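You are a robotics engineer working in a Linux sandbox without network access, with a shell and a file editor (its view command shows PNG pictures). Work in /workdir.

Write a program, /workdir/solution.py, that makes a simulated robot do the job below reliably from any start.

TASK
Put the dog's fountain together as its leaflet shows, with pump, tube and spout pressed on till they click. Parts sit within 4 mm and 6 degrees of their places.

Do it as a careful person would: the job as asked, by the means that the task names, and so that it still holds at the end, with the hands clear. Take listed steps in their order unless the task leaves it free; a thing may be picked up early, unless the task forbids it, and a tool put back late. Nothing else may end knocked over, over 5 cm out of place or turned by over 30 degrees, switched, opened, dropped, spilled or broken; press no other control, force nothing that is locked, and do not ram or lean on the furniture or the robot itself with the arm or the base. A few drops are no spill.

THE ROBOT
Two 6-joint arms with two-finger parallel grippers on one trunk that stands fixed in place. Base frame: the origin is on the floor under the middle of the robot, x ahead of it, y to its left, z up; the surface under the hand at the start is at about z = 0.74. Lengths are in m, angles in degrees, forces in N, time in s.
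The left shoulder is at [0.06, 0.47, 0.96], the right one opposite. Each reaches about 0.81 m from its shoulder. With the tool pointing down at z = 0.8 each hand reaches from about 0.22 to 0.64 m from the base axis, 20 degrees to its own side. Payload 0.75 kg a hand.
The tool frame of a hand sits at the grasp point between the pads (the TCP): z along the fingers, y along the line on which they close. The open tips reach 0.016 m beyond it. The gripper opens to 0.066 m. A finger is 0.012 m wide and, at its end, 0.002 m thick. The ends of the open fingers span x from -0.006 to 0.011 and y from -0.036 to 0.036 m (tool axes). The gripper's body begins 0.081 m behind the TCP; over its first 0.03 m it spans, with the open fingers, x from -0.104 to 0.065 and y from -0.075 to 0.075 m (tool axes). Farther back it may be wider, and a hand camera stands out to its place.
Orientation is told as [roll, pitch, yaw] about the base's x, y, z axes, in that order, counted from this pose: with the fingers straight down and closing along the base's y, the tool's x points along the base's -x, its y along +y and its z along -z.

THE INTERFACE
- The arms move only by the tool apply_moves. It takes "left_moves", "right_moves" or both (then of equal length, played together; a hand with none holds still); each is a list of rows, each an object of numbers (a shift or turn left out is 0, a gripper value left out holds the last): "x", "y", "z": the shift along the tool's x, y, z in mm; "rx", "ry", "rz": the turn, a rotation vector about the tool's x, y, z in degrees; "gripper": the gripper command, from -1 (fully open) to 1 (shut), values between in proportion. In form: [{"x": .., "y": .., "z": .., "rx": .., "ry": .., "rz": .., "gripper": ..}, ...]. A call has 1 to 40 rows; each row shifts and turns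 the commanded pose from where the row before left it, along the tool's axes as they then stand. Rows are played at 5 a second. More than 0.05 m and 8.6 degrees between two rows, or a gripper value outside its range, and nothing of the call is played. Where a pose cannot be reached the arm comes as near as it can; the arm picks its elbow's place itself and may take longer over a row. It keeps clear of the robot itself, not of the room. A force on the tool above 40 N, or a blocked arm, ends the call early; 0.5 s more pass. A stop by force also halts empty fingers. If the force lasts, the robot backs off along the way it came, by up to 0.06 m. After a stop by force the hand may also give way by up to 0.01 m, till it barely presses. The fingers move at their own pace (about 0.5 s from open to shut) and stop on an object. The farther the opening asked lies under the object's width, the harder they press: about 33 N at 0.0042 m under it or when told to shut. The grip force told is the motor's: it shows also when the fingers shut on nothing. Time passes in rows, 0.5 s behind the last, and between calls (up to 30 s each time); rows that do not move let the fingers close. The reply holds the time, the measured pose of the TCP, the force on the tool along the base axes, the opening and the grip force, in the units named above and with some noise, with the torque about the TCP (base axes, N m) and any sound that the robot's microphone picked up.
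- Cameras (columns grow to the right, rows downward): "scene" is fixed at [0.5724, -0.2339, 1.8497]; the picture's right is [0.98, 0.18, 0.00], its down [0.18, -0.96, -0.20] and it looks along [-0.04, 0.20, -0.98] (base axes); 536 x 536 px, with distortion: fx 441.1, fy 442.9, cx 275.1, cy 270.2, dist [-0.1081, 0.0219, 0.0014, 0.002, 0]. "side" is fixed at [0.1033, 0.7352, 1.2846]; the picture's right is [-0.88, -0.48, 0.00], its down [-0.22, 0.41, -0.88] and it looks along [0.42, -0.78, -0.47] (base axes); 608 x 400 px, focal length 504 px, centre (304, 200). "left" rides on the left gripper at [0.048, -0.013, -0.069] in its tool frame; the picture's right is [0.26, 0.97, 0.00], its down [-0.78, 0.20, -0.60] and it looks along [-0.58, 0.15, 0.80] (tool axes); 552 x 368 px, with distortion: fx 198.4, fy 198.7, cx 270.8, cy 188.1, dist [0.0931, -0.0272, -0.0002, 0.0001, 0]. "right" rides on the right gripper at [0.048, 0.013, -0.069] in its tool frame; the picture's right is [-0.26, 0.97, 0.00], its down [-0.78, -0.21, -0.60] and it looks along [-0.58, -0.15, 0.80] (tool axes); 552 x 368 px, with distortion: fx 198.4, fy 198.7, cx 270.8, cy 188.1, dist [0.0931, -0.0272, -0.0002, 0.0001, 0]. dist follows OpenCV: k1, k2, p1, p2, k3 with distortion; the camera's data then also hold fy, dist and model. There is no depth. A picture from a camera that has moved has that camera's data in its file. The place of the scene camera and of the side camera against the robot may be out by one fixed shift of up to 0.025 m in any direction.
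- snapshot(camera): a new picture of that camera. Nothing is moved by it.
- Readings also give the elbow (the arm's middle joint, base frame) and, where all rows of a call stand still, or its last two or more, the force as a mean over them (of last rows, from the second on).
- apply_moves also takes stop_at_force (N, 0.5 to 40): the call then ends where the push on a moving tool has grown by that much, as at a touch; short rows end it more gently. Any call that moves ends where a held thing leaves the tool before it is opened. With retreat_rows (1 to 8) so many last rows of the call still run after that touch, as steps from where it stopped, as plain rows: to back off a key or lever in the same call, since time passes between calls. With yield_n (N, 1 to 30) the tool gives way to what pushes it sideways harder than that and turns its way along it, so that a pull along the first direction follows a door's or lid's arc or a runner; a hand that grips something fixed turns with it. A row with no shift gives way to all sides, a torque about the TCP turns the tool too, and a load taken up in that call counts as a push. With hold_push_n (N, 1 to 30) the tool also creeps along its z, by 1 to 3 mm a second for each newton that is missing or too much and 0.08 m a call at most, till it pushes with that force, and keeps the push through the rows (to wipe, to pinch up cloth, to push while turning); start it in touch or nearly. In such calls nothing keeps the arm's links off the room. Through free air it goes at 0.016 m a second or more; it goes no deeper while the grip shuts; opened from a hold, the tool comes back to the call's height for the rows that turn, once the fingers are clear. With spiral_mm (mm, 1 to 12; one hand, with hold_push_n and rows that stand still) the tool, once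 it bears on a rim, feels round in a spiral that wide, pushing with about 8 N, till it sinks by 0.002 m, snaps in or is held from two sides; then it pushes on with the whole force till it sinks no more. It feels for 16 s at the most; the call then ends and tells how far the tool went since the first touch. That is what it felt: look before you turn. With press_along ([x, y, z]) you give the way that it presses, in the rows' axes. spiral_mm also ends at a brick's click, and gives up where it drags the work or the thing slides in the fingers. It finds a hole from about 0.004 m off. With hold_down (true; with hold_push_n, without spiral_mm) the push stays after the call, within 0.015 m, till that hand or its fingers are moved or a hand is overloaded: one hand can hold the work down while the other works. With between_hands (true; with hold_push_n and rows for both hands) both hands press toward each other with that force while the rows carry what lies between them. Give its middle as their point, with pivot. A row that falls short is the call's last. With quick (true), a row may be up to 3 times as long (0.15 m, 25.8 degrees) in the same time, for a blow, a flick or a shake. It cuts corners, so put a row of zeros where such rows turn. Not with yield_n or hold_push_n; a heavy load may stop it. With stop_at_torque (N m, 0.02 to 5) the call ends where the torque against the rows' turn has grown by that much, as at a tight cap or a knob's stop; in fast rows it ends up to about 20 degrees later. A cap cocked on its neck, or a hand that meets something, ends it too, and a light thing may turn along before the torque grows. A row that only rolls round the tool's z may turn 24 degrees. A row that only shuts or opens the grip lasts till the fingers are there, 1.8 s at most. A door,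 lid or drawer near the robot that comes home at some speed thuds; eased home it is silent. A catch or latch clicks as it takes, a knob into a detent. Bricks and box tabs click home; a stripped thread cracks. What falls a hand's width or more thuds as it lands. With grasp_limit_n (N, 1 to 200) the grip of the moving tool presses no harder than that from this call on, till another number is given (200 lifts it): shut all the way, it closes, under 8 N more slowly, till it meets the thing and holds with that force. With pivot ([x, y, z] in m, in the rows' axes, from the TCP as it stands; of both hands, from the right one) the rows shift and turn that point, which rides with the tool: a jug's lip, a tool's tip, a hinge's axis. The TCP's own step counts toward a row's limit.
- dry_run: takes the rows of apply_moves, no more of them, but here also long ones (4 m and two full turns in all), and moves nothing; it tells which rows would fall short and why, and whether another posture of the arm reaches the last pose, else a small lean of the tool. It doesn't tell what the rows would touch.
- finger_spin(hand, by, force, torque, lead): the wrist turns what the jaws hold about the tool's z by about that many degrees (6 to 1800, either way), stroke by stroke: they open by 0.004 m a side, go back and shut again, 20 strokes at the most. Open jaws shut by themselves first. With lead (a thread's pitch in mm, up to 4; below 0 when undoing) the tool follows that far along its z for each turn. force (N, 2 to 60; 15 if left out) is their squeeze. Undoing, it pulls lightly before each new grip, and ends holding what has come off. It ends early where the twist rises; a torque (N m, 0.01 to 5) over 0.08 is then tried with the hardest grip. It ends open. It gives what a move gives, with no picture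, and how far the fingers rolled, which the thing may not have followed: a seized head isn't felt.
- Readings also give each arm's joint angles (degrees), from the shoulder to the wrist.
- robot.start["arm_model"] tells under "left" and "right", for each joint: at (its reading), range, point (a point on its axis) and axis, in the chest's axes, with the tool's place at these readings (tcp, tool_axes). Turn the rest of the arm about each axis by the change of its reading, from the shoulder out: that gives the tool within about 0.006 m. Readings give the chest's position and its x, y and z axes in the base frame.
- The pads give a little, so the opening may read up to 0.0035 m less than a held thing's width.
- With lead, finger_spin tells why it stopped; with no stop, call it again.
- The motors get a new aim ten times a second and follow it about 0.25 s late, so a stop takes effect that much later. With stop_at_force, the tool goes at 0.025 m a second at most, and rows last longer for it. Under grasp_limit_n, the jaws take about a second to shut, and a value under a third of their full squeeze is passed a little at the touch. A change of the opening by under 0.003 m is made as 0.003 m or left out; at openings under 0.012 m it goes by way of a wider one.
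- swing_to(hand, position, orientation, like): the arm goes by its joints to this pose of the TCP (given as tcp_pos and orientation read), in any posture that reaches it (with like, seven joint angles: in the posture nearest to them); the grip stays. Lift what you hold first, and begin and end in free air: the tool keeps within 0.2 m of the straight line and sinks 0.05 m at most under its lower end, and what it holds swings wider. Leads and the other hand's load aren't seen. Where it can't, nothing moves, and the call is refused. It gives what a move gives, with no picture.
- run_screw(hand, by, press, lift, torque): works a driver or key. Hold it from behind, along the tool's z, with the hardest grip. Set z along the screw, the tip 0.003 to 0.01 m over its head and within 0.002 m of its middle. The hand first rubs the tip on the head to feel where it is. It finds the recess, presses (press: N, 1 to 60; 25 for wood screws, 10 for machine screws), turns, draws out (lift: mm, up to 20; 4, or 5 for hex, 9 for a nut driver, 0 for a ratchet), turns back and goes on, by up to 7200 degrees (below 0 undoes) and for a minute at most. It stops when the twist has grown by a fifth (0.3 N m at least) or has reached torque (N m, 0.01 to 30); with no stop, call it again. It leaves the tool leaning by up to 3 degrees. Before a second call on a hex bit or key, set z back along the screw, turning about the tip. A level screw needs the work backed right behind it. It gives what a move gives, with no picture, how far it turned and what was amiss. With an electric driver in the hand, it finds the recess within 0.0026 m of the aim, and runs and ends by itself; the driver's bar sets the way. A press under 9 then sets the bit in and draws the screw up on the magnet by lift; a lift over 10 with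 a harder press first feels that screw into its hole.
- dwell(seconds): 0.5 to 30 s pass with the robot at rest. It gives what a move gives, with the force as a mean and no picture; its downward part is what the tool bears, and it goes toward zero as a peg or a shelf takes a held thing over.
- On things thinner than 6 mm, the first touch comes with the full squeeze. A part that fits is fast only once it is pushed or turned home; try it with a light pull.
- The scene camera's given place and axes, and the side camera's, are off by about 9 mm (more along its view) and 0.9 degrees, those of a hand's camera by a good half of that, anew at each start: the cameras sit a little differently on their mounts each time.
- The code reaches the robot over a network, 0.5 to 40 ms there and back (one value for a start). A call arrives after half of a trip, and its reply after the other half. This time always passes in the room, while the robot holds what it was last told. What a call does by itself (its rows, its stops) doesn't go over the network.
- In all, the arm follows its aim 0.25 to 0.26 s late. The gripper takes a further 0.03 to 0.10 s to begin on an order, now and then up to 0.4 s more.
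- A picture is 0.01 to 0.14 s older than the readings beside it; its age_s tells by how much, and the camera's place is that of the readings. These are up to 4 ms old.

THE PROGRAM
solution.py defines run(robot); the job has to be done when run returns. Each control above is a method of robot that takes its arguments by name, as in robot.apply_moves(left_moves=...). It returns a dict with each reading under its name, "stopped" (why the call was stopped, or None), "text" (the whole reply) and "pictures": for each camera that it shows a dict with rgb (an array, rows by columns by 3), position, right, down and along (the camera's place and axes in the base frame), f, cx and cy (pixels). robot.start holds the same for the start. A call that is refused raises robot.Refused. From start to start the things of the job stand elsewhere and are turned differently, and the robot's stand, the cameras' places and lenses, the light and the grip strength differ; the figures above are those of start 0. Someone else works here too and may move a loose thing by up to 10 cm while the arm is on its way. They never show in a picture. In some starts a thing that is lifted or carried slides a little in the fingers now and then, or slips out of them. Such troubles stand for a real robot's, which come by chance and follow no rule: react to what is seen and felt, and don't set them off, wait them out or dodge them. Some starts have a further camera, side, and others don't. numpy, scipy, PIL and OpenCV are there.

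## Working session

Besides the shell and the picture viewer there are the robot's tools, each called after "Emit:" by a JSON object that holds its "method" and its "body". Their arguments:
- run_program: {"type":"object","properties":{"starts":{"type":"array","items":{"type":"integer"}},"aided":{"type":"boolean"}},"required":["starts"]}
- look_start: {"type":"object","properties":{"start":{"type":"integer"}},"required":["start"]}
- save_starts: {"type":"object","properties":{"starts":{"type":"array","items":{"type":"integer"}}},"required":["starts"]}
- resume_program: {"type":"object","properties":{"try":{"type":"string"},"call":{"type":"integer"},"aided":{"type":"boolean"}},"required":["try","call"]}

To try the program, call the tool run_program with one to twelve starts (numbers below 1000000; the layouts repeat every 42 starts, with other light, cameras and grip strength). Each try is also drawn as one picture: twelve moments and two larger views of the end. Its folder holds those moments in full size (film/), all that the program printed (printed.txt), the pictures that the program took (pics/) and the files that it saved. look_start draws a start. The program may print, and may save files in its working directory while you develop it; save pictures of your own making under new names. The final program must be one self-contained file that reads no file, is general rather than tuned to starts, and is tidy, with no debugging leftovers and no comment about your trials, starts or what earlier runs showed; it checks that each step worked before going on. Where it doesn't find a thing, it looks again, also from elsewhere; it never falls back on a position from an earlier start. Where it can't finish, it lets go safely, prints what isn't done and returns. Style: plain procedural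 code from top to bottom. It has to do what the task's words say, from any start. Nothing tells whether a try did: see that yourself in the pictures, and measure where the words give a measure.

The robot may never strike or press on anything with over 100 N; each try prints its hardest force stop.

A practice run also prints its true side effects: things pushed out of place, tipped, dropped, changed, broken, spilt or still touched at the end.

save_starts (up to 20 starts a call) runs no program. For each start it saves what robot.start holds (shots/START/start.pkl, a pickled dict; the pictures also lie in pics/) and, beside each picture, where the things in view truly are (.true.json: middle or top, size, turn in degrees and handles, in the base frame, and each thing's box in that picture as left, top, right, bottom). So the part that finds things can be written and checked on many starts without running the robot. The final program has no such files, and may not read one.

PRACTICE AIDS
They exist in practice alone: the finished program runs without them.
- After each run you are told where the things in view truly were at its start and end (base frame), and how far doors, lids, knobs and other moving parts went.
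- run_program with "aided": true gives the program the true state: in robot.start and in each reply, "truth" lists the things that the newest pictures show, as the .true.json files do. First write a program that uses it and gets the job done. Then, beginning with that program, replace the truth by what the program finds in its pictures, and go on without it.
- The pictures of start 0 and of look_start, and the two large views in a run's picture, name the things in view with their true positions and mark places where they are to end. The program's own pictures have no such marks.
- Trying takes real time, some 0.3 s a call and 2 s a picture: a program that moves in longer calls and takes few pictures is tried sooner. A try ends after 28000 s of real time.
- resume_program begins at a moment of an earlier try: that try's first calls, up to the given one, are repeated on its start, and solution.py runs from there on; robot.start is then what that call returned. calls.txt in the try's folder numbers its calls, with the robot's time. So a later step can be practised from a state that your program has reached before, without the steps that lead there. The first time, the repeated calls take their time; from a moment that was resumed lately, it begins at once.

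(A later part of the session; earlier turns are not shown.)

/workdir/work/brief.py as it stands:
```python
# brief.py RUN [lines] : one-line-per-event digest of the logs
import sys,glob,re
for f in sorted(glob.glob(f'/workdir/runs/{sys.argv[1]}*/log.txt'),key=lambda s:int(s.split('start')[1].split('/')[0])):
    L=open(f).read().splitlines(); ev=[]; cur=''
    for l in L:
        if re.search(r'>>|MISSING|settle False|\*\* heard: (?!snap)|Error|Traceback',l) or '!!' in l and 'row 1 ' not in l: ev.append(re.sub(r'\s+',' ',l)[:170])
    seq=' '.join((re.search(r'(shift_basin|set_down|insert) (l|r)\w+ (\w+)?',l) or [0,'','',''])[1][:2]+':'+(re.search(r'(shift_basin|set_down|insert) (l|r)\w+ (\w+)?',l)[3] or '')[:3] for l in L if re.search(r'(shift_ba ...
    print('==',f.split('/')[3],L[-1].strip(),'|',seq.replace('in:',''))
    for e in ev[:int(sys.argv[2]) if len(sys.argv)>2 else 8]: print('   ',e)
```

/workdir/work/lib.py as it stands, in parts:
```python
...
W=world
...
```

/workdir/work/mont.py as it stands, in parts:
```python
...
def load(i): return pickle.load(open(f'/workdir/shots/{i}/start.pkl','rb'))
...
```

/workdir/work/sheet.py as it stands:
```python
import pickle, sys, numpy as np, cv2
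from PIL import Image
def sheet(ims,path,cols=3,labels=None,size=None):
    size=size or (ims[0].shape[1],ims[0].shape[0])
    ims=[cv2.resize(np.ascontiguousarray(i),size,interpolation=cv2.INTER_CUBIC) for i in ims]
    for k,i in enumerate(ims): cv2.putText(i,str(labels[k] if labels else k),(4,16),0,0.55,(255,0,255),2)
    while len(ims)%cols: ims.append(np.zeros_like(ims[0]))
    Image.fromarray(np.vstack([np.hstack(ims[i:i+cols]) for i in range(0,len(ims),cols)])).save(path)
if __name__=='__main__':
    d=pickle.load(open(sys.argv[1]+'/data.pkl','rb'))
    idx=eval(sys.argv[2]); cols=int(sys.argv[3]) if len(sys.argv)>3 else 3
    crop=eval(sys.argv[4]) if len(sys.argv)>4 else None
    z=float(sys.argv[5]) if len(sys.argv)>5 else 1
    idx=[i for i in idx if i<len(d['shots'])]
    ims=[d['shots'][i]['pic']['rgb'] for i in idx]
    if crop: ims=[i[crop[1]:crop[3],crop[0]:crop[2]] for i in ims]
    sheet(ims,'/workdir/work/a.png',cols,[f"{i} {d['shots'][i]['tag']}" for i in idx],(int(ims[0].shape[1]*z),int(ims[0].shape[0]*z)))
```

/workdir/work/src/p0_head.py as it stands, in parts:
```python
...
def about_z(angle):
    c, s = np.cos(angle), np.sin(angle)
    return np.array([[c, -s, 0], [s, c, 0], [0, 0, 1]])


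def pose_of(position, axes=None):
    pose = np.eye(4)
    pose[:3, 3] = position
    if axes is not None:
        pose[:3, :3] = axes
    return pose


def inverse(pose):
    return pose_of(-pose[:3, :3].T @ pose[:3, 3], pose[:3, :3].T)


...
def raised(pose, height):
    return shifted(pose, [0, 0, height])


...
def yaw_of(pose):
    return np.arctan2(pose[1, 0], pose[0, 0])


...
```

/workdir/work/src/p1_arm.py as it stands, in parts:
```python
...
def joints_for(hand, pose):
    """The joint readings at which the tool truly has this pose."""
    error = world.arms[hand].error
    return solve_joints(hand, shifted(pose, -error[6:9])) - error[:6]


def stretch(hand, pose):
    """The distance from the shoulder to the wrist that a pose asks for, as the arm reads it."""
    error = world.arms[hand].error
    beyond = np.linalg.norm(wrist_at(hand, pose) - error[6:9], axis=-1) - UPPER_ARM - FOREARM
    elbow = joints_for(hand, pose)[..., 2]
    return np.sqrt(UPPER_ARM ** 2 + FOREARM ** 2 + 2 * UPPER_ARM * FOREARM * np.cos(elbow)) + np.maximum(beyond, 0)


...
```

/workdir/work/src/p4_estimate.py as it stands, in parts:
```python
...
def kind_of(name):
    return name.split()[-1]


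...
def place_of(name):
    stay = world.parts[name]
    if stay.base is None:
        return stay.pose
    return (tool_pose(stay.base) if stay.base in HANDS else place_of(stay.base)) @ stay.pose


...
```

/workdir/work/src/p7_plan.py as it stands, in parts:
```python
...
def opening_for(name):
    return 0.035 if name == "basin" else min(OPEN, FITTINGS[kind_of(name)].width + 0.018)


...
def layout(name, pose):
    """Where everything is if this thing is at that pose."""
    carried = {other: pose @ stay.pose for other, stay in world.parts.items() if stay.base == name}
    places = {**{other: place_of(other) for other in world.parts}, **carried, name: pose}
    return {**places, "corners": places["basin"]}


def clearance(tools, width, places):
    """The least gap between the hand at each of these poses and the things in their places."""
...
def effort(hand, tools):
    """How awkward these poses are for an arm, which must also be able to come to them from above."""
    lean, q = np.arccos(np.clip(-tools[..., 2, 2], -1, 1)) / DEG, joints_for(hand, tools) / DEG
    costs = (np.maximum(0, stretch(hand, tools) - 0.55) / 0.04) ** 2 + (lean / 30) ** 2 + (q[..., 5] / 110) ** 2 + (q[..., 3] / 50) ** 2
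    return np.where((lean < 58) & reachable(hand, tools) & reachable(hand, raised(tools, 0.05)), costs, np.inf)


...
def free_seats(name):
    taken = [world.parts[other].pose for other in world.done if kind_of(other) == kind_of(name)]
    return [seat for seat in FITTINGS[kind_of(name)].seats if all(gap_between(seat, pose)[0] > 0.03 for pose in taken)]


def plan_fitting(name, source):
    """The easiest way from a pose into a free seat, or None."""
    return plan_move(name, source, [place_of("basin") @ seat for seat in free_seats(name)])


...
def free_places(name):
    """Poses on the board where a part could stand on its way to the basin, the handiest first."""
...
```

```bash
cd /workdir/work; cp -r src src_032; cat o1.txt | cut -c1-170; python3 brief.py 032 7 | cut -c1-175
```

```text
0 B[56, -6] >r[50, -11]r0 pu:r10/1 ri:r5/3 tu:r5/0 >r[44, -2]r45 tr:l15/3 fi:l-0/3 se:l30/8 pl:r5/5 ca:r10/0 9s
1 B[55, 2] >l[44, 0]r30 pu:l10/1 ri:r15/3 tu:r15/1 tr:l10/3 fi:l5/3 se:l15/5 pl:r10/6 ca:r15/1 5s
2 B[64, -20] >r[59, -22]r0 pu:r5/0 ri:r5/3 tu:r10/0 RELAYl25 tr:r5/2 fi:r30/7 RELAYl5 se:r5/3 pl:r5/4 ca:r10/0 9s
3 B[47, 9] pu:l5/0 RELAYr-0 ri:l20/5 tu:l5/0 >l[33, 10]r0 tr:l-0/1 fi:l-0/2 se:l-0/2 pl:r15/6 ca:l15/1 8s
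4 B[56, -1] >r[48, -5]r15 RELAYl5 pu:r15/1 ri:r10/3 tu:r10/0 tr:l25/5 fi:l15/4 se:r30/7 pl:r5/4 ca:r10/0 9s
5 B[53, 6] >l[36, 3]r0 pu:l-0/0 ri:r10/3 tu:r10/0 tr:l-0/1 fi:l-0/2 se:l-0/3 pl:r5/4 ca:r10/0 5s
6 B[60, -22] pu:r10/0 ri:r10/3 tu:r10/0 tr:r35/6 fi:r5/4 se:r20/5 pl:r10/5 ca:r10/1 4s
7 B[51, -18] pu:r25/3 ri:r-0/3 tu:r-0/0 tr:FAIL RELAYl10 fi:r-0/2 se:r15/4 pl:r-0/3 ca:r-0/0 40s
8 B[55, -1] >l[52, 9]r15 pu:l10/1 ri:l10/3 tu:l20/1 >l[37, 3]r0 tr:l-0/1 fi:l-0/2 se:l5/3 pl:r5/5 ca:r10/0 27s
9 B[59, -7] >r[53, -11]r30 pu:r10/0 ri:r5/4 tu:r10/0 >r[42, -2]r15 tr:l10/3 fi:l5/3 se:l15/5 pl:r-0/4 ca:r10/0 11s
10 B[52, -1] >l[47, 6]r15 pu:l5/0 ri:l5/3 tu:l20/2 >l[36, 3]r0 tr:l-0/1 fi:l-0/2 se:l5/3 pl:r5/4 ca:r10/0 6s
11 B[50, 2] >l[49, 8]r0 pu:l5/0 ri:l10/3 tu:l10/0 >l[33, 7]r0 tr:l-0/1 fi:l-0/2 se:l-0/2 pl:r10/5 ca:r15/1 7s
12 B[59, -4] >r[52, 8]r45 pu:l10/1 ri:l10/3 tu:l25/2 >l[41, 1]r15 tr:l5/2 fi:l-0/2 se:l15/4 pl:r10/5 ca:r15/1 6s
13 B[60, 5] >l[52, 10]r30 pu:l10/0 RELAYr10 ri:l10/3 tu:l20/1 >l[43, 1]r30 tr:l5/2 fi:l-0/2 se:l20/5 pl:r10/5 ca:r15/1 9s
14 B[52, -11] pu:r5/0 ri:r5/3 tu:r10/0 >r[37, -4]r15 tr:l10/3 fi:l5/3 se:r-0/4 pl:r-0/3 ca:r-5/0 5s
15 B[55, 11] pu:l10/1 ri:l10/3 tu:l15/1 >l[40, 5]r45 tr:l-0/1 fi:l-0/2 se:l5/3 pl:r15/6 ca:r15/1 6s
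16 B[54, 0] >l[46, 4]r0 pu:l5/0 ri:l10/3 tu:l10/1 >l[32, 7]r0 tr:l-0/1 fi:l-0/2 se:l-0/2 pl:r10/5 ca:r15/1 7s
17 B[56, -8] >r[52, -11]r0 pu:r5/0 ri:r5/3 tu:r10/0 >r[32, -3]r0 tr:l-0/1 fi:l-0/2 se:l15/4 pl:r-0/3 ca:r-5/0 7s
18 B[53, -2] >r[44, 1]r15 pu:l10/0 ri:r10/4 tu:r15/1 tr:l5/2 fi:l-0/2 se:l20/5 pl:r15/6 ca:r15/1 7s
19 B[53, -6] >r[48, -6]r0 RELAYl15 pu:r30/7 ri:r10/3 tu:r10/0 >r[47, 2]r15 tr:l10/3 fi:l5/3 se:l20/6 pl:r20/7 ca:l15/1 7s
20 B[58, 8] >l[56, 17]r15 pu:l5/1 ri:l10/3 tu:l20/1 >l[41, 4]r0 tr:l-0/1 fi:l-0/2 se:l5/3 pl:r15/6 ca:r15/1 7s
21 B[59, -8] >r[52, -12]r0 pu:r15/2 ri:r5/3 tu:r5/0 >r[39, 2]r15 tr:l-0/1 fi:l15/4 se:l15/4 pl:r5/5 ca:r10/0 8s
22 B[58, -20] pu:r10/0 ri:r10/3 tu:r10/0 >r[38, -3]r15 tr:l10/3 fi:l5/3 se:l15/4 pl:r-0/3 ca:r-0/0 5s
23 B[61, 4] >l[49, 6]r0 pu:l10/0 ri:l10/3 tu:l15/1 >l[35, 8]r0 tr:l-0/1 fi:l-0/2 se:l-0/2 pl:r15/6 ca:r20/2 7s
24 B[53, 0] >r[49, -6]r0 RELAYl-0 pu:r10/0 ri:r10/3 tu:r10/0 >r[43, 2]r45 tr:l10/3 fi:l-0/2 se:l15/5 pl:r10/6 ca:r15/1 12s
25 B[60, -8] >r[54, -14]r0 pu:r25/3 ri:r5/3 tu:r10/0 >r[39, 4]r45 tr:l-0/1 fi:l-0/2 se:l15/5 pl:r10/6 ca:r15/1 7s
26 B[55, -5] >r[51, -8]r15 pu:r30/6 ri:r5/4 tu:r10/0 >r[48, 0]r0 >r[37, 0]r15 tr:l-0/1 fi:l-0/2 se:l5/3 pl:r-0/3 ca:r5/0 6s
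27 B[59, -10] >r[41, 0]r45 pu:l5/0 ri:r10/3 tu:r10/0 tr:l20/4 fi:l-0/2 se:l20/5 pl:r5/4 ca:r10/0 5s
28 B[56, -2] >r[51, -9]r0 pu:r15/2 ri:r10/3 tu:r10/1 >r[45, 1]r45 tr:l10/2 fi:l10/4 se:l10/4 pl:r15/6 ca:r20/1 7s
29 B[52, -6] >r[50, -8]r0 pu:r20/1 ri:r5/3 tu:r10/0 >r[42, 1]r30 tr:l5/2 fi:l5/3 se:l5/3 pl:r10/5 ca:r15/1 8s
== 032_start4 545 end t=650 real=836 cpu=50 | sh: se:pum pum rin tub sh: tra fir sec pla cap
     414 look #64 l MISSING tr ba tu pl | in[ 0.1 0.6 13.8] t0.6 T[54.1 -1.8] z50 t0 T[-55.7 0.2] z59 t1
     545 >> The fountain is put together.
== 032_start6 930 end t=1139 real=1381 cpu=115 | pum rin se:rin se:rin rin tub tra fir fir se:sec se:sec se:sec se:sec sec pla cap
     79 settle False [-0.1 -0.1 0.3] yaw 0.1 ang 0.5 T[0. 0.] z15 t0
     135 look #23 r MISSING ba tr | off[ 0. 0. 11.] t0.0 T[ 0.2 14.1] z1 t43
     138 look #24 r MISSING ba pl tr | off[ 0. 0. 11.] t0.0 T[ 0.2 14.1] z1 t43
     138 >> Trouble: the ring is not in its seat.
     173 !! stopped in row 2 (right hand): the held thing left the tool; the comma w 0.0659 0.0255 t=246.2 T[-15.6 35.9] z-6 t90
     173 >> Trouble: the right arm stopped in row 2 (right hand): the held thing left the tool; the commanded pose is now the measured one.
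     180 look #30 r MISSING fi se | in[-2.9 0.5 20.7] t0.1 T[-15.6 35.9] z-6 t90
== 032_start9 510 end t=610 real=784 cpu=43 | sh: pum rin tub sh: sh: tra fir sec pla cap
     510 >> The fountain is put together.
== 032_start10 488 end t=586 real=746 cpu=43 | sh: pum rin tub sh: tra fir sec pla cap
     70 look #16 l MISSING ba tr fi ri pl
     70 >> Trouble: the pump is not where it was.
     488 >> The fountain is put together.
== 032_start12 660 end t=766 real=960 cpu=53 | sh: pum rin tub sh: tra fir sec pla pla pla cap
     300 look #46 l MISSING 
     300 >> Trouble: the first filter is not where it was.
     383 settle False [0.1 0.8 0.5] yaw -0.0 ang 1.1 T[53.3 -0.3] z50 t0 T[-57.7 -0.3] z59 t1
     420 look #66 r MISSING | in[ 0.1 -0.3 20.9] t1.2 T[ 607. -272. 899.] t0
     451 >> Trouble: the plate does not sit right.
     533 >> Trouble: the plate does not sit right.
     660 >> The fountain is put together.
== 032_start13 528 end t=634 real=803 cpu=41 | sh: pum se:rin rin tub sh: tra fir sec pla cap
     528 >> The fountain is put together.
== 032_start14 454 end t=551 real=726 cpu=36 | pum rin tub sh: tra fir sec pla cap
     250 settle False [ 0.1 -0.1 2.4] yaw 0.0 ang 0.6 T[-0.6 0.8] z120 t0 y0
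     454 >> The fountain is put together.
== 032_start15 433 end t=525 real=691 cpu=34 | pum rin tub sh: tra fir sec se:pla se:pla se:pla se:pla se:pla se:pla se:pla se:pla se:pla
     133 >> Trouble: the ring does not sit right.
     153 >> Trouble: the ring does not sit right.
     408 >> Trouble: there is no room to set the plate down.
     412 >> Trouble: there is no room to set the plate down.
     416 >> Trouble: there is no room to set the plate down.
     419 >> Trouble: there is no room to set the plate down.
     422 >> Trouble: there is no room to set the plate down.
== 032_start16 477 end t=575 real=771 cpu=40 | sh: pum rin tub sh: tra fir sec pla cap
     477 >> The fountain is put together.
== 032_start22 854 end t=1979 real=2518 cpu=812 | pum rin tub sh: tra fir
     40 look #11 r MISSING pl ba
     43 look #12 r MISSING pl ba
     49 look #14 r MISSING ba tr
     52 look #15 r MISSING ba tr pu
     58 look #17 r MISSING pl ba cap:0.61/12/4[-6.3 13.8 -4.7]
     61 look #18 r MISSING ba
     67 look #20 r MISSING ba pl pu
```

```bash
cd /workdir/work; awk '$1>=100 && $1<=185' ../runs/032_start15/log.txt | cut -c1-170; sed -n '/advance plate/,$p' ../runs/032_start15/log.txt | head -12 | cut -c1-170; echo; sed -n '/advance plate/,/advance cap/p' ../runs/032_start12/log.txt | cut -c1-170; echo; sed -n '/advance second/,/advance plate/p' ../runs/032_start12/log.txt | tail -8 | cut -c1-170
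```

```text
 110     look #20 l ok  ring:0.85/72/1[ 0.1 -0.1 -0. ] ba pl pu | in[-0.1 -0.  15.4] t2.3 T[331.  32. 869.] t1
 110   pick_up w=50.8
 110   insert left ring d=0.607
 114     look #21 l ok  basi:0.62/52/0[0.2 0.6 0. ] ring:0.78/67/0[-0.1  0.   0. ] pu | in[-0.  -0.  15.4] t0.1 T[-1.2  0.7] z70 t1 T[550. 106. 787.] t0
 117     look #22 l ok  ba ring:0.79/68/0[-0. -0.  0.] pu | in[ 0.  -0.  15.4] t0.1 T[0. 0.] z45 t1
 124     settle True [ 0.2  0.1 -0.2] yaw -0.0 ang 0.2 T[0. 0.] z40 t1
 127     settle True [ 0.3 -0.6 -0.7] yaw 0.1 ang 0.3 T[1.  0.2] z34 t1
 133     look #23 l ok  ba ring:0.76/64/25[-2.   0.9  5.6] pu | off[ 0.1 -3.2 19.9] t17.5 T[ 2.4 -1.5] z12 t20
 133 >> Trouble: the ring does not sit right.
 133 regroup [65.6, 65.9]
 136 advance ring t=183 cpu=18
 139   tap_ring left 3.5 T[ 2.4 -1.5] z12 t20
 144     settle True [-0.2 -0.2  0.1] yaw -0.2 ang 0.4
 149     sink [ 4.7  0.7 14.1] F[-10.3   8.    7.3]
 153     look #25 l ok  ba ring:0.70/59/32[-0.4  1.7  4. ] ring:0.78/63/21[-0.5  2.1  4.5] pl pu | off[-2.1 -1.1 20.7] t13.8 T[2.9 0.7] z16 t19
 153 >> Trouble: the ring does not sit right.
 153 regroup [65.9, 65.9]
 155 advance ring t=206 cpu=19
 158   tap_ring left 3.1 T[2.9 0.7] z16 t19
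 162     settle True [ 0.7 -0.2  2.7] yaw 0.1 ang 0.7
 168     sink [0.8 4.2 0.2] F[-12.4   8.9   0.7]
 172     look #27 l ok  ba ring:0.78/53/0[ 0.1 -0.1 -0.2] pu | off[ 0.4  0.2 10.5] t1.6 T[-0.7 -1.2] z11 t0
 172 advance tube t=227 cpu=20
 176   pick_up left tube lean 15 at [328.7 -15.6 750. ]
 180     look #29 l ok  ba pl tube:0.88/65/0[0.  0.2 0.1] T[325. -20. 788.] t0
 184     look #30 l ok  pl tube:0.81/61/0[-0.1  0.2  0.4] T[325. -20. 788.] t0
 387 advance plate t=474 cpu=30
 394   look #60 r ok  tray:0.85/126/1[ 0.   0.  -0.4] ba pl fi se tu | off[-1.6  0.1 45.2] t0.5 T[1.4 0.3] z46 t0 y0
 394   pick_up right plate lean 15 at [ 529.6 -165.4  749.8]
 399     look #61 r ok  plat:0.72/134/4[-0.3 -0.6  1.2] T[ 525. -172.  762.] t0
 402     look #62 r ok  plat:0.74/114/3[-0.1 -0.7  0.8] T[ 525. -172.  762.] t0
 408     look #63 r ok  plat:0.66/93/1[-0.1 -0.1  0.2] | in[-0.4 -0.2 20.1] t0.5 T[ 522. -173.  900.] t1
 408   pick_up w=31.3
 408   set_down right plate ()
 408 >> Trouble: there is no room to set the plate down.
 408 regroup [65.9, 31.3]
 409 advance plate t=504 cpu=32
 412   set_down right plate ()

 392 advance plate t=482 cpu=36
 399   look #63 r ok  tray:0.88/114/1[ 0.  -0.1 -0.3] ba fi se tu | off[ 1.6 -0.3 45.4] t0.1 T[-2.2 -0.3] z46 t0 y0
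 399   pick_up right plate lean 10 at [ 609.3 -268.8  749.7]
 404     look #64 r ok  plat:0.80/144/1[ 0.5 -0.2 -0.5] T[ 610. -272.  762.] t0
 407     look #65 r ok  plat:0.75/121/1[ 0.3  0.1 -0.4] T[ 610. -272.  762.] t0
 420     look #66 r MISSING  | in[ 0.1 -0.3 20.9] t1.2 T[ 607. -272.  899.] t0
 420   pick_up w=31.2
 420   insert right plate d=0.593
 426     look #67 r ok  plat:0.60/81/2[ 0.1  0.2 -0.3] | in[ 0.2  0.6 20.9] t1.0 T[0. 0.] z111 t1 y0
 435     settle True [-0.4 -0.2 -0.8] yaw 0.1 ang 0.8 T[0. 0.] z114 t1 y-1
 440     settle True [-1.2 -0.1 -1.7] yaw 0.3 ang 0.5 T[0. 0.] z77 t0 y0
 446     sink [ 1.8  2.4 -2. ] F[ -9.3 -12.    8.1]
 451     look #68 r ok  plat:0.82/140/4[ 0.1  0.2 -0.3] tu | off[-0.3  3.5 68.5] t0.3 T[ 0.5 -0.8] z68 t0 y0
 451 >> Trouble: the plate does not sit right.
 451 regroup [66.0, 49.3]
 453 advance plate t=549 cpu=38
 456   find tray scene NONE
 456   pick_up left plate lean 5 at [413.   11.2 818.5]
 461     look #70 l ok  plat:0.81/106/0[ 0.  0. -0.] tu T[ 0.5 -0.8] z68 t0 y0
 467     look #71 l ok  plat:0.79/103/0[ 0.   0.1 -0. ] tu T[ 0.5 -0.8] z68 t0 y0
 474     look #72 l ok  plat:0.72/84/1[0. 0. 0.] | in[ 0.1 -0.2 22.8] t0.4 T[ 3.  -2.8] z140 t0 y2
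 474   pick_up w=29.4
 474   insert left plate d=0.580
 479     look #73 l ok  plat:0.71/83/0[-0.  0.  0.] | in[ 0.1 -0.2 22.8] t1.1 T[3.6 3.6] z112 t1 y-1
 481     settle True [ 0.2  0.1 -0.9] yaw 0.4 ang 0.6 T[0.6 2.8] z115 t0 y-1
 485     sink [ 0.3 -0.9 37.5] F[-9.  10.9  7.2]
 488     look #74 l ok  plat:0.73/85/0[0. 0. 0.] | in[ 0.2 -0.2 22.8] t1.0 T[4.2 2.7] z113 t1 y-1
 492     settle True [-0.3 -0.  -0.5] yaw -0.2 ang 0.3 T[2.  2.5] z115 t0 y-1
 496     sink [ 1.2 -1.5 37.4] F[-2.5  2.4  8.4]
 499     look #75 l ok  plat:0.72/84/0[ 0. -0.  0.] | in[ 0.2 -0.2 22.8] t0.1 T[-0.3  2.2] z120 t0 y-1
 506     settle True [ 0.2 -0.3  0. ] yaw 0.1 ang 0.3 T[0.  3.6] z116 t0 y-1
 511     sink [ 1.6 -2.  37.4] F[-4.8  6.3  8. ]
 514     look #76 l ok  plat:0.73/84/0[ 0. -0. -0.] | in[ 0.1 -0.2 22.8] t0.2 T[-1.6  2.5] z120 t0 y-1
 518     settle True [-0.3 -0.3 -1.8] yaw 0.0 ang 0.3 T[0.3 1.4] z114 t0 y-1
 524     settle True [-0.1 -0.  -0.9] yaw 0.4 ang 0.4 T[0.8 0.5] z78 t0 y-1
 528     sink [ 1.1 -1.3  4. ] F[ 3.7 -5.3 12.8]
 533     look #77 l ok  plat:0.82/100/5[0.1 0.  0. ] tu | off[ 2.   3.5 68.8] t0.4 T[-0.8 -0.5] z68 t0 y0
 533 >> Trouble: the plate does not sit right.
 533 regroup [49.3, 66.0]
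 535 advance plate t=631 cpu=44
 538   find tray scene NONE
 538   pick_up left plate lean 5 at [415.3  10.3 818.7]
 543     look #79 l ok  plat:0.82/105/0[ 0.  -0.  -0.1] tu T[-0.8 -0.5] z68 t0 y0
 546     look #80 l ok  plat:0.84/106/0[-0.  -0.1 -0. ] tu T[-0.8 -0.5] z68 t0 y0
 551     look #81 l ok  plat:0.72/82/0[ 0. -0. -0.] | in[-1.1  0.4 20.7] t0.8 T[-3.   2.8] z147 t1 y1
 551   pick_up w=29.4
 551   insert left plate d=0.580
 556     look #82 l ok  plat:0.73/84/21[-0.   0.4 -3.7] | in[-1.   0.3 21.4] t1.4 T[4.2 2.7] z106 t2 y0
 560     settle True [-0.2  0.1  0.4] yaw -0.0 ang 0.2 T[2.  2.5] z110 t1 y0
 564     sink [ 1.5 -1.6 41.2] F[-6.8 10.3  6.7]
 567     look #83 l ok  plat:0.73/84/13[ 0.2 -0.2 -1.8] | in[-0.9  0.2 23.1] t0.7 T[0.6 2.8] z118 t1 y0
 571     settle True [ 0.1  0.  -1.9] yaw -0.2 ang 0.5 T[2.  2.5] z112 t1 y-1
 575     sink [ 1.5 -1.6 39.4] F[-1.5  3.1  6.4]
 578     look #84 l ok  plat:0.74/85/3[ 0.1 -0.1 -0.9] | in[-1.   0.2 23.9] t0.3 T[0.9 4.1] z121 t0 y-1
 579     settle True [-0.4  0.3 -0.6] yaw -0.0 ang 0.1 T[0.9 4.1] z115 t0 y-1
 584     sink [ 1.8 -1.9 38.3] F[ 3.8 -4.6 11.1]
 587     look #85 l ok  plat:0.73/85/1[ 0.1  0.  -0.7] | in[-1.1  0.2 24.1] t0.3 T[0.6 2.8] z121 t0 y-1
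 592     settle True [-0.2 -0.5  1.7] yaw 0.2 ang 0.8 T[1.7 1.1] z117 t0 y-1
 600     settle True [-0.4  0.2  1.1] yaw -0.1 ang 0.1 T[1.7 1.1] z78 t1 y-1
 605     sink [ 1.2 -0.8  0.9] F[-9.8 12.4  6.2]
 610     look #86 l ok  plat:0.82/106/3[ 0.1  0.  -0. ] tu | off[ 2.1  2.6 68.7] t0.4 T[-0.5  0.8] z68 t0 y0
 610 advance cap t=708 cpu=51

 364   pick_up w=50.3
 364   insert left second filter d=0.580
 368     look #59 l ok  tray:0.90/112/0[-0.  -0.1  0.4] ba seco:0.77/50/0[ 0. -0. -0.] pl ca | in[ 0.1 -0.6 14. ] t0.3 T[53.3 -0.3] z50 t0 T[-57.7  -0.3] z112 t0 | off[ 1
 371     look #60 l ok  tr ba seco:0.70/40/0[-0.1  0.   0.1] tu pl | in[ 0.1 -0.6 14. ] t0.6 T[53.3 -0.3] z50 t0 T[-55.5   3.6] z61 t1
 383     settle False [0.1 0.8 0.5] yaw -0.0 ang 1.1 T[53.3 -0.3] z50 t0 T[-57.7  -0.3] z59 t1
 387     sink [ 0.9 -0.5 -0.3] F[-12.2  16.6   7.8]
 392     look #61 l ok  tr ba seco:0.77/55/1[ 0.3 -0.3 -0.7] pl ca | off[57.7 -0.4 51.1] t0.5 T[52.7  0.6] z50 t0 T[-59.1  -0. ] z50 t0
 392 advance plate t=482 cpu=36
```

```bash
cd /workdir/work; awk '$1>=108 && $1<=345' ../runs/032_start6/log.txt | grep -v "advance\|regroup" | cut -c1-160
```

```text
 113     look #20 r ok  ring:0.78/64/2[-0.4  0.1  0.8] pl | in[ 0.1 -0.1 16. ] t2.4 T[ 410. -564.  869.] t0
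 113   pick_up w=47.7
 113   insert right ring d=0.603
 117     look #21 r ok  basi:0.66/60/0[-0.1 -0.   0.1] ring:0.67/58/11[-0.4 -0.  -2.3] tr pu | in[ 1.  -0.5 16.7] t0.5 T[ 1.  -0.2] z65 t2 T[ 603. -220.  787.] 
 120     look #22 r ok  ba ring:0.67/59/5[ 0.4  0.  -1.4] pu | in[ 1.7 -0.7 17.5] t0.3 T[0.2 1. ] z39 t2
 124     settle True [ 0.1 -0.2 -0.1] yaw -0.3 ang 0.5 T[-1.   0.2] z37 t1
 129     settle True [ 0.3 -0.9  1.2] yaw 0.3 ang 0.4 T[-0.8  1.1] z34 t4
 135     look #23 r MISSING  ba tr | off[ 0.  0. 11.] t0.0 T[ 0.2 14.1] z1 t43
 138     look #24 r MISSING  ba pl tr | off[ 0.  0. 11.] t0.0 T[ 0.2 14.1] z1 t43
 138 >> Trouble: the ring is not in its seat.
 143   find ring scene NONE
 143   find ring scene NONE
 143   sweep ring
 146     find ring right 0.74 [ 608.4 -223.   777. ] t42 T[ 0.2 14.1] z1 t43
 149   look #27 r ok  ba pl tr ring:0.70/60/0[ 0.3  0.1 -0.4] pu T[ 0.2 14.1] z1 t43
 149   pick_up right ring lean 20 at [ 608.6 -223.   776.8]
 154     look #28 r ok  ba ring:0.79/66/3[ 0.1 -0.3 -1.2] pl pu T[ 0.2 14.1] z1 t43
 158     look #29 r ok  ba ring:0.77/65/1[-0.1 -0.2 -0.5] pl pu T[ 0.2 14.1] z1 t43
 173     !! stopped in row 2 (right hand): the held thing left the tool; the comma w 0.0659 0.0255 t=246.2  T[-15.6  35.9] z-6 t90
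 173 >> Trouble: the right arm stopped in row 2 (right hand): the held thing left the tool; the commanded pose is now the measured one.
 175   set_down right ring ()
 180     look #30 r MISSING  fi se | in[-2.9  0.5 20.7] t0.1 T[-15.6  35.9] z-6 t90
 185     sink [-0.4 -1.3 -5.2] F[-3.4 -2.7  2.4]
 192     look #31 r MISSING  ba tr fi T[-15.6  35.9] z-6 t90
 196   find ring scene NONE
 199   look #33 r MISSING  ba pl tr fi se pu T[-15.6  35.9] z-6 t90
 202   look #34 r MISSING  ba tr pu se T[-15.6  35.9] z-6 t90
 202   find ring scene NONE
 202   sweep ring
 205     find ring right 0.81 [ 636.8 -256.   778.8] t91 T[-15.6  35.9] z-6 t90
 208   look #36 r ok  ba pl tr ring:0.63/42/1[ 1.   0.1 -1.9] pu T[-15.6  35.9] z-6 t90
 208   pick_up right ring lean -60 at [ 636.  -257.   781.5]
 213     look #37 r ok  ba ring:0.55/35/2[-0.4  0.4  0.3] pu pl T[-15.6  35.9] z-6 t90
 218     look #38 r ok  ba ring:0.55/39/1[-0.4  0.6  0.7] pu T[-15.6  35.9] z-6 t90
 232     look #39 r ok  ba ring:0.81/74/1[-0.4  0.4  0.3] pl | in[-5.5  0.6 19.1] t88.5 T[-15.9  33.9] z96 t90
 232   pick_up w=50.7
 232   set_down right ring [ 363.4 -197.5  756.9]
 236     look #40 r ok  ring:0.86/79/1[0.1 0.1 0.7] ca tu | in[-5.6  0.6 19. ] t15.6 T[ 357. -203.  799.] t163
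 241     sink [ 0.7  1.2 -3.5] F[-5.1 -5.1  3.6]
 248     look #41 r ok  ring:0.66/66/2[-0.  -0.  -0.3] ca tu T[ 360. -201.  761.] t180
 252   pick_up right ring lean 10 at [ 363.  -196.3  751.2]
 257     look #43 r ok  ring:0.85/86/7[ 0.1 -0.4  0.2] ba tr fi pu T[ 360. -201.  761.] t180
 261     look #44 r ok  ring:0.88/91/1[-0.1 -0.2  0.2] ba tr fi T[ 360. -201.  761.] t180
 272     look #45 r ok  ring:0.84/68/1[ 0.5  0.2 -0.5] ba tr pl fi se | in[-0.5  0.  14.8] t2.1 T[ 362. -196.  869.] t179
 272   pick_up w=50.7
 272   insert right ring d=0.603
 276     look #46 r ok  basi:0.67/63/1[-0.3 -0.5  0.7] ring:0.64/53/0[-0.1 -0.1 -0. ] tr pu | in[-0.6 -0.  14.8] t0.7 T[0.2 1. ] z67 t178 T[ 603. -220.  787.] t
 279     look #47 r ok  ba ring:0.68/56/0[-0.  -0.  -0.1] pu | in[-0.6  0.  14.8] t0.3 T[ 2.  -0.3] z42 t178
 280     settle True [-0.4  0.2 -0.5] yaw -0.1 ang 0.2 T[ 1.  -0.2] z40 t179
 281     settle True [ 0.2 -0.7  0.4] yaw -0.1 ang 0.5 T[0. 0.] z34 t178
 287     look #48 r ok  ba tr ring:0.66/55/30[-2.4 -1.9  1.2] ring:0.79/58/26[-1.  -0.3  1.3] ring:0.76/52/6[-0.4  0.   1.3] pu | off[ 1.3  0.6 24.8] t19.0 T[2.
 287 >> Trouble: the ring does not sit right.
 293   pick_up right ring lean 10 at [ 607.9 -215.5  774.9]
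 298     look #50 r ok  ba ring:0.80/65/1[-0.3  0.   0.4] pu T[2.1 0.7] z14 t162
 302     look #51 r ok  ba ring:0.75/61/0[-0.1  0.   0.3] pu T[2.1 0.7] z14 t162
 316     !! stopped in row 5 (right hand): the held thing left the tool; the comma w 0.0659 0.0337 t=436.5  T[ 0.8 -1.1] z14 t166
 316 >> Trouble: the right arm stopped in row 5 (right hand): the held thing left the tool; the commanded pose is now the measured one.
 324   find ring scene NONE
 324   find ring scene NONE
 324   sweep ring
 327     find ring right 0.78 [ 607.6 -217.2  773.6] t13 T[ 0.8 -1.1] z14 t166
 330   look #54 r ok  ba pl tr ring:0.81/66/1[ 0.3  0.4 -0.7] pu T[ 0.8 -1.1] z14 t166
 330   tap_ring right 3.2 T[ 0.8 -1.1] z14 t166
 334     settle True [ 0.4 -0.6  1.5] yaw 0.0 ang 0.4
 339     sink [ 1.1 -0.1  1.2] F[-5.7 -2.9  3. ]
 343     look #55 r ok  ba ring:0.75/51/1[ 0.2  0.3 -0.6] tr pu | off[ 1.3 -0.  11. ] t2.2 T[-1.   0.2] z11 t180
```

```bash
cd /workdir/work; sed -n '/advance first/,/advance second/p' ../runs/032_start6/log.txt | grep -v "regroup" | cut -c1-150 | awk 'NR<=17 || /Trouble|pick_up|insert|!!/' ; sed -n '/advance second/,/advance plate/p' ../runs/032_start6/log.txt | grep "Trouble\|pick_up r\|pick_up l\|set_down\|insert\|!!\|find" | cut -c1-170; echo;  sed -n '/advance first/,$p' ../runs/032_start22/log.txt | cut -c1-150 | awk 'NR<=16 || /Trouble|pick_up|insert|!!/' | head -30
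```

```text
 450 advance first filter t=603 cpu=87
 454   pick_up right first filter lean -0 at [339.6 -54.5 749.8]
 459     look #70 r ok  firs:0.91/73/2[ 0.1  0.7 -0.8] se T[336. -57. 757.] t0
 463     look #71 r ok  firs:0.86/69/3[ 0.2  0.7 -1.1] se T[336. -57. 757.] t0
 472     look #72 r ok  firs:0.93/60/2[ 0.5  0.5 -1.1] tr ba | in[ 0.   0.2 14.1] t1.2 T[340. -52. 903.] t1
 472   pick_up w=50.0
 472   insert right first filter d=0.603
 476     look #73 r ok  tray:0.86/116/0[ 0.3  0.2 -0.6] firs:0.92/60/1[ 0.5  0.3 -0.9] ba tu | in[-0.   0.2 14.3] t0.4 T[51.5 -1.1] z110 t1 | off[ 1. 
 479     look #74 r ok  tr ba firs:0.45/30/5[-0.1 -0.7 -2.2] tu | in[ 0.1  0.4 14.4] t0.3 T[52.5 -1.2] z57 t1
 480     settle True [-0.3 -0.3 -0.2] yaw -0.1 ang 0.3 T[54.3 -2.5] z51 t2
 484     sink [ 0.7 -0.   6.3] F[-17.   -7.9  10.2]
 487     look #75 r ok  tr ba firs:0.77/53/25[ 1.6  1.  -4.3] firs:0.78/54/18[ 1.7  1.1 -4.4] tu | in[ 1.   1.3 16.2] t0.4 T[51.2 -3. ] z58 t1
 491     settle True [-0.1 -0.4 -0.9] yaw -0.1 ang 0.6 T[53.1 -3.4] z53 t0
 495     sink [ 0.4 -1.5  5.2] F[-17.1  -9.   11.2]
 498     look #76 r ok  tr ba firs:0.71/49/8[ 1.4  1.  -3.1] tu | in[ 0.8  1.1 16.8] t0.4 T[51.2 -3. ] z58 t4
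 510     settle False [-0.3 -0.   1. ] yaw 0.0 ang 0.5 T[53.4 -1.4] z54 t3
 514     sink [-0.3  0.8  4.4] F[-9.  -3.2 13.8]
 574 >> Trouble: the first filter does not go in.
 577   !! stopped in row 11 (right hand): the held thing left the tool; the comm w 0.0659 0.0 t=731.2 
 577 >> Trouble: the right arm stopped in row 11 (right hand): the held thing left the tool; the commanded pose is now the measured one.
 588   pick_up right first filter lean -0 at [ 420.6 -527.6  750. ]
 606   pick_up w=50.3
 606   insert right first filter d=0.604
 629   pick_up right second filter lean 20 at [363.   55.9 749.5]
 647   set_down right second filter ()
 667   pick_up right second filter lean 20 at [347.1 -22.  750. ]
 672 >> Trouble: the second filter is not where it was.
 678   find second filter scene 0.61 [ 356.8 -109.8  750. ] t0 T[ 353. -112.  757.] t0 T[54.4 -1.5] z50 t0
 681   pick_up right second filter lean 20 at [ 356.1 -109.7  750. ]
 698   set_down right second filter ()
 718   pick_up right second filter lean 20 at [395.3 -70.9 750. ]
 734   set_down right second filter ()
 754   pick_up right second filter lean 20 at [395.3 -71.2 750. ]
 771   set_down right second filter ()
 791   pick_up right second filter lean 25 at [426.5 -38.8 750. ]
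 809   insert right second filter d=0.604

 332 advance first filter t=458 cpu=73
 336   pick_up left first filter lean 5 at [404.5 100.  750.1]
 341     look #60 l ok  tr ba firs:0.92/74/1[-0.  -0.2 -0.4] se T[393. 102. 757.] t0
 345     look #61 l ok  tr ba firs:0.93/74/0[ 0.1 -0.3 -0.5] T[393. 102. 757.] t0
 353     look #62 l ok  firs:0.90/59/0[ 0.1 -0.1 -0.3] tr ba se pl | in[ 0.1 -0.4 14.3] t1.4 T[398.  97. 905.] t1
 353   pick_up w=49.9
 353   insert left first filter d=0.608
 357     look #63 l ok  tray:0.72/78/0[ 0.  -0.2 -0.1] firs:0.53/36/8[ 0.  -0.1 -2.7] ba pl tu | in[ 0.7 -0.8 14.6] t0.5 T[-56.  -0.] z102 t1 | off[-0
 360     look #64 l ok  tr ba firs:0.49/33/3[ 0.2  0.1 -1.4] pl tu | in[ 1.2 -1.2 15. ] t0.5 T[-55.  -2.] z56 t1
 364     settle True [-0.1 -0.1 -0.9] yaw -0.0 ang 0.3 T[-55.  -2.] z52 t1
 370     sink [-0.  -0.9  6. ] F[-8.9 18.7 10. ]
 373     look #65 l ok  tr ba firs:0.78/54/13[ 1.1 -0.8 -4.1] pl tu | in[ 1.3 -1.3 15.4] t0.1 T[-55.  -2.] z59 t2
 375     settle True [ 0.2 -0.2  0.6] yaw -0.0 ang 0.2 T[-55.  -2.] z54 t2
 379     sink [ 0.6 -1.5  4.3] F[-7.4 15.   9.2]
 382     look #66 l ok  tr ba firs:0.83/58/13[ 1.  -0.8 -3.8] pl | in[ 1.3 -1.4 15.8] t1.1 T[-54.1  -4.1] z65 t1
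 385     settle True [-0.  -0.4 -0.4] yaw 0.0 ang 0.4 T[-55.1  -4. ] z54 t0
 453 >> Trouble: the first filter does not go in.
 456   !! stopped in row 18 (left hand): the held thing left the tool; the comma w 0.0 0.0658 t=581.1 
 456 >> Trouble: the left arm stopped in row 18 (left hand): the held thing left the tool; the commanded pose is now the measured one.
 522 >> Trouble: the first filter is not in sight.
 600 >> Trouble: the first filter is not in sight.
 667 >> Trouble: the first filter is not in sight.
 768 >> Trouble: the first filter is not in sight.
 833 >> Trouble: the first filter is not in sight.
 841   pick_up right first filter lean -85 at [ 317.7 -102.7  762.7]
 850 >> Trouble: the first filter is not where it was.
```

```bash
cd /workdir/work; cat > t.py <<'EOF'
from lib import *
def lean_of(g): return np.arctan2(-g[2,0],-g[2,2])/DEG
def ck(r,n): vars(W).update(pickle.load(open(f'/workdir/runs/{r}/ck_{n}.pkl','rb')))
def detail(hand,name,target,grasp):
    turns=[pose_of(0,about_z(y)) for y in (HEADINGS if SHAPES[kind_of(name)].round else (0,np.pi))]
    T=target@np.array(turns)@grasp; e=effort(hand,T); g=clearance(T,opening_for(name),layout(name,target))
    for i in range(len(T)):
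        if np.isfinite(e[i]) or len(T)==2: print('   ',i,f'effort {e[i]:.1f} gap {g[i]*1000:.1f} stretch {stretch(hand,T[i]):.4f} {stretch(hand,raised(T[i],.05)):.4f}',joints_for(hand,T[i])/DEG)
ck('032_start15',387); p=plan_fitting('plate',place_of('plate')); print(p.hand,p.cost); detail(p.hand,'plate',p.target,p.grasp)
ck('032_start15',409); print('held'); detail('right','plate',place_of('basin')@free_seats('plate')[0],inverse(W.parts['plate'].pose))
print([(s[:2,3].round(2)*100,round(yaw_of(s)/DEG)) for s in free_places('plate')])
n=min(n for n in [int(f.split('_')[-1][:-4]) for f in glob.glob('/workdir/runs/032_start6/ck_*')] if n>615); ck('032_start6',n); name='second filter'
p=plan_fitting(name,place_of(name)); print(n,p.hand,p.cost,lean_of(p.grasp)); detail(p.hand,name,p.target,p.grasp)
EOF
python3 t.py
```

```text
right 6.273093817347537
    0 effort 0.9 gap 2.8 stretch 0.5809 0.5903 [58.4 65.8 33.  -5.9 68.1 16.6]
    1 effort inf gap 2.8 stretch 0.6812 0.6892 [  56.2   83.1    0.3    1.7  112.6 -165.9]
held
    0 effort inf gap 0.8 stretch 0.5848 0.5943 [58.  67.2 30.3 -4.8 70.4 15.4]
    1 effort inf gap 0.8 stretch 0.6783 0.6863 [  56.5   83.     0.7    0.7  111.3 -166.2]
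[(array([ 52., -17.]), 20), (array([ 52., -17.]), 40), (array([ 54., -18.]), 60), (array([ 54., -18.]), 120), (array([ 52., -20.]), 0), (array([ 54., -20.]), 80), (array([ 54., -20.]), 100), (array([ 54., -20.]), 140), (array([ 54., -20.]), 160)]
625 right 5.581283685486689 20.0
    31 effort 1.3 gap 3.2 stretch 0.5870 0.5935 [25.6 71.1 28.6 -6.7 60.1  4. ]
    32 effort 1.3 gap 3.4 stretch 0.5870 0.5935 [24.4 71.1 28.6 -2.3 60.1 -8.7]
```

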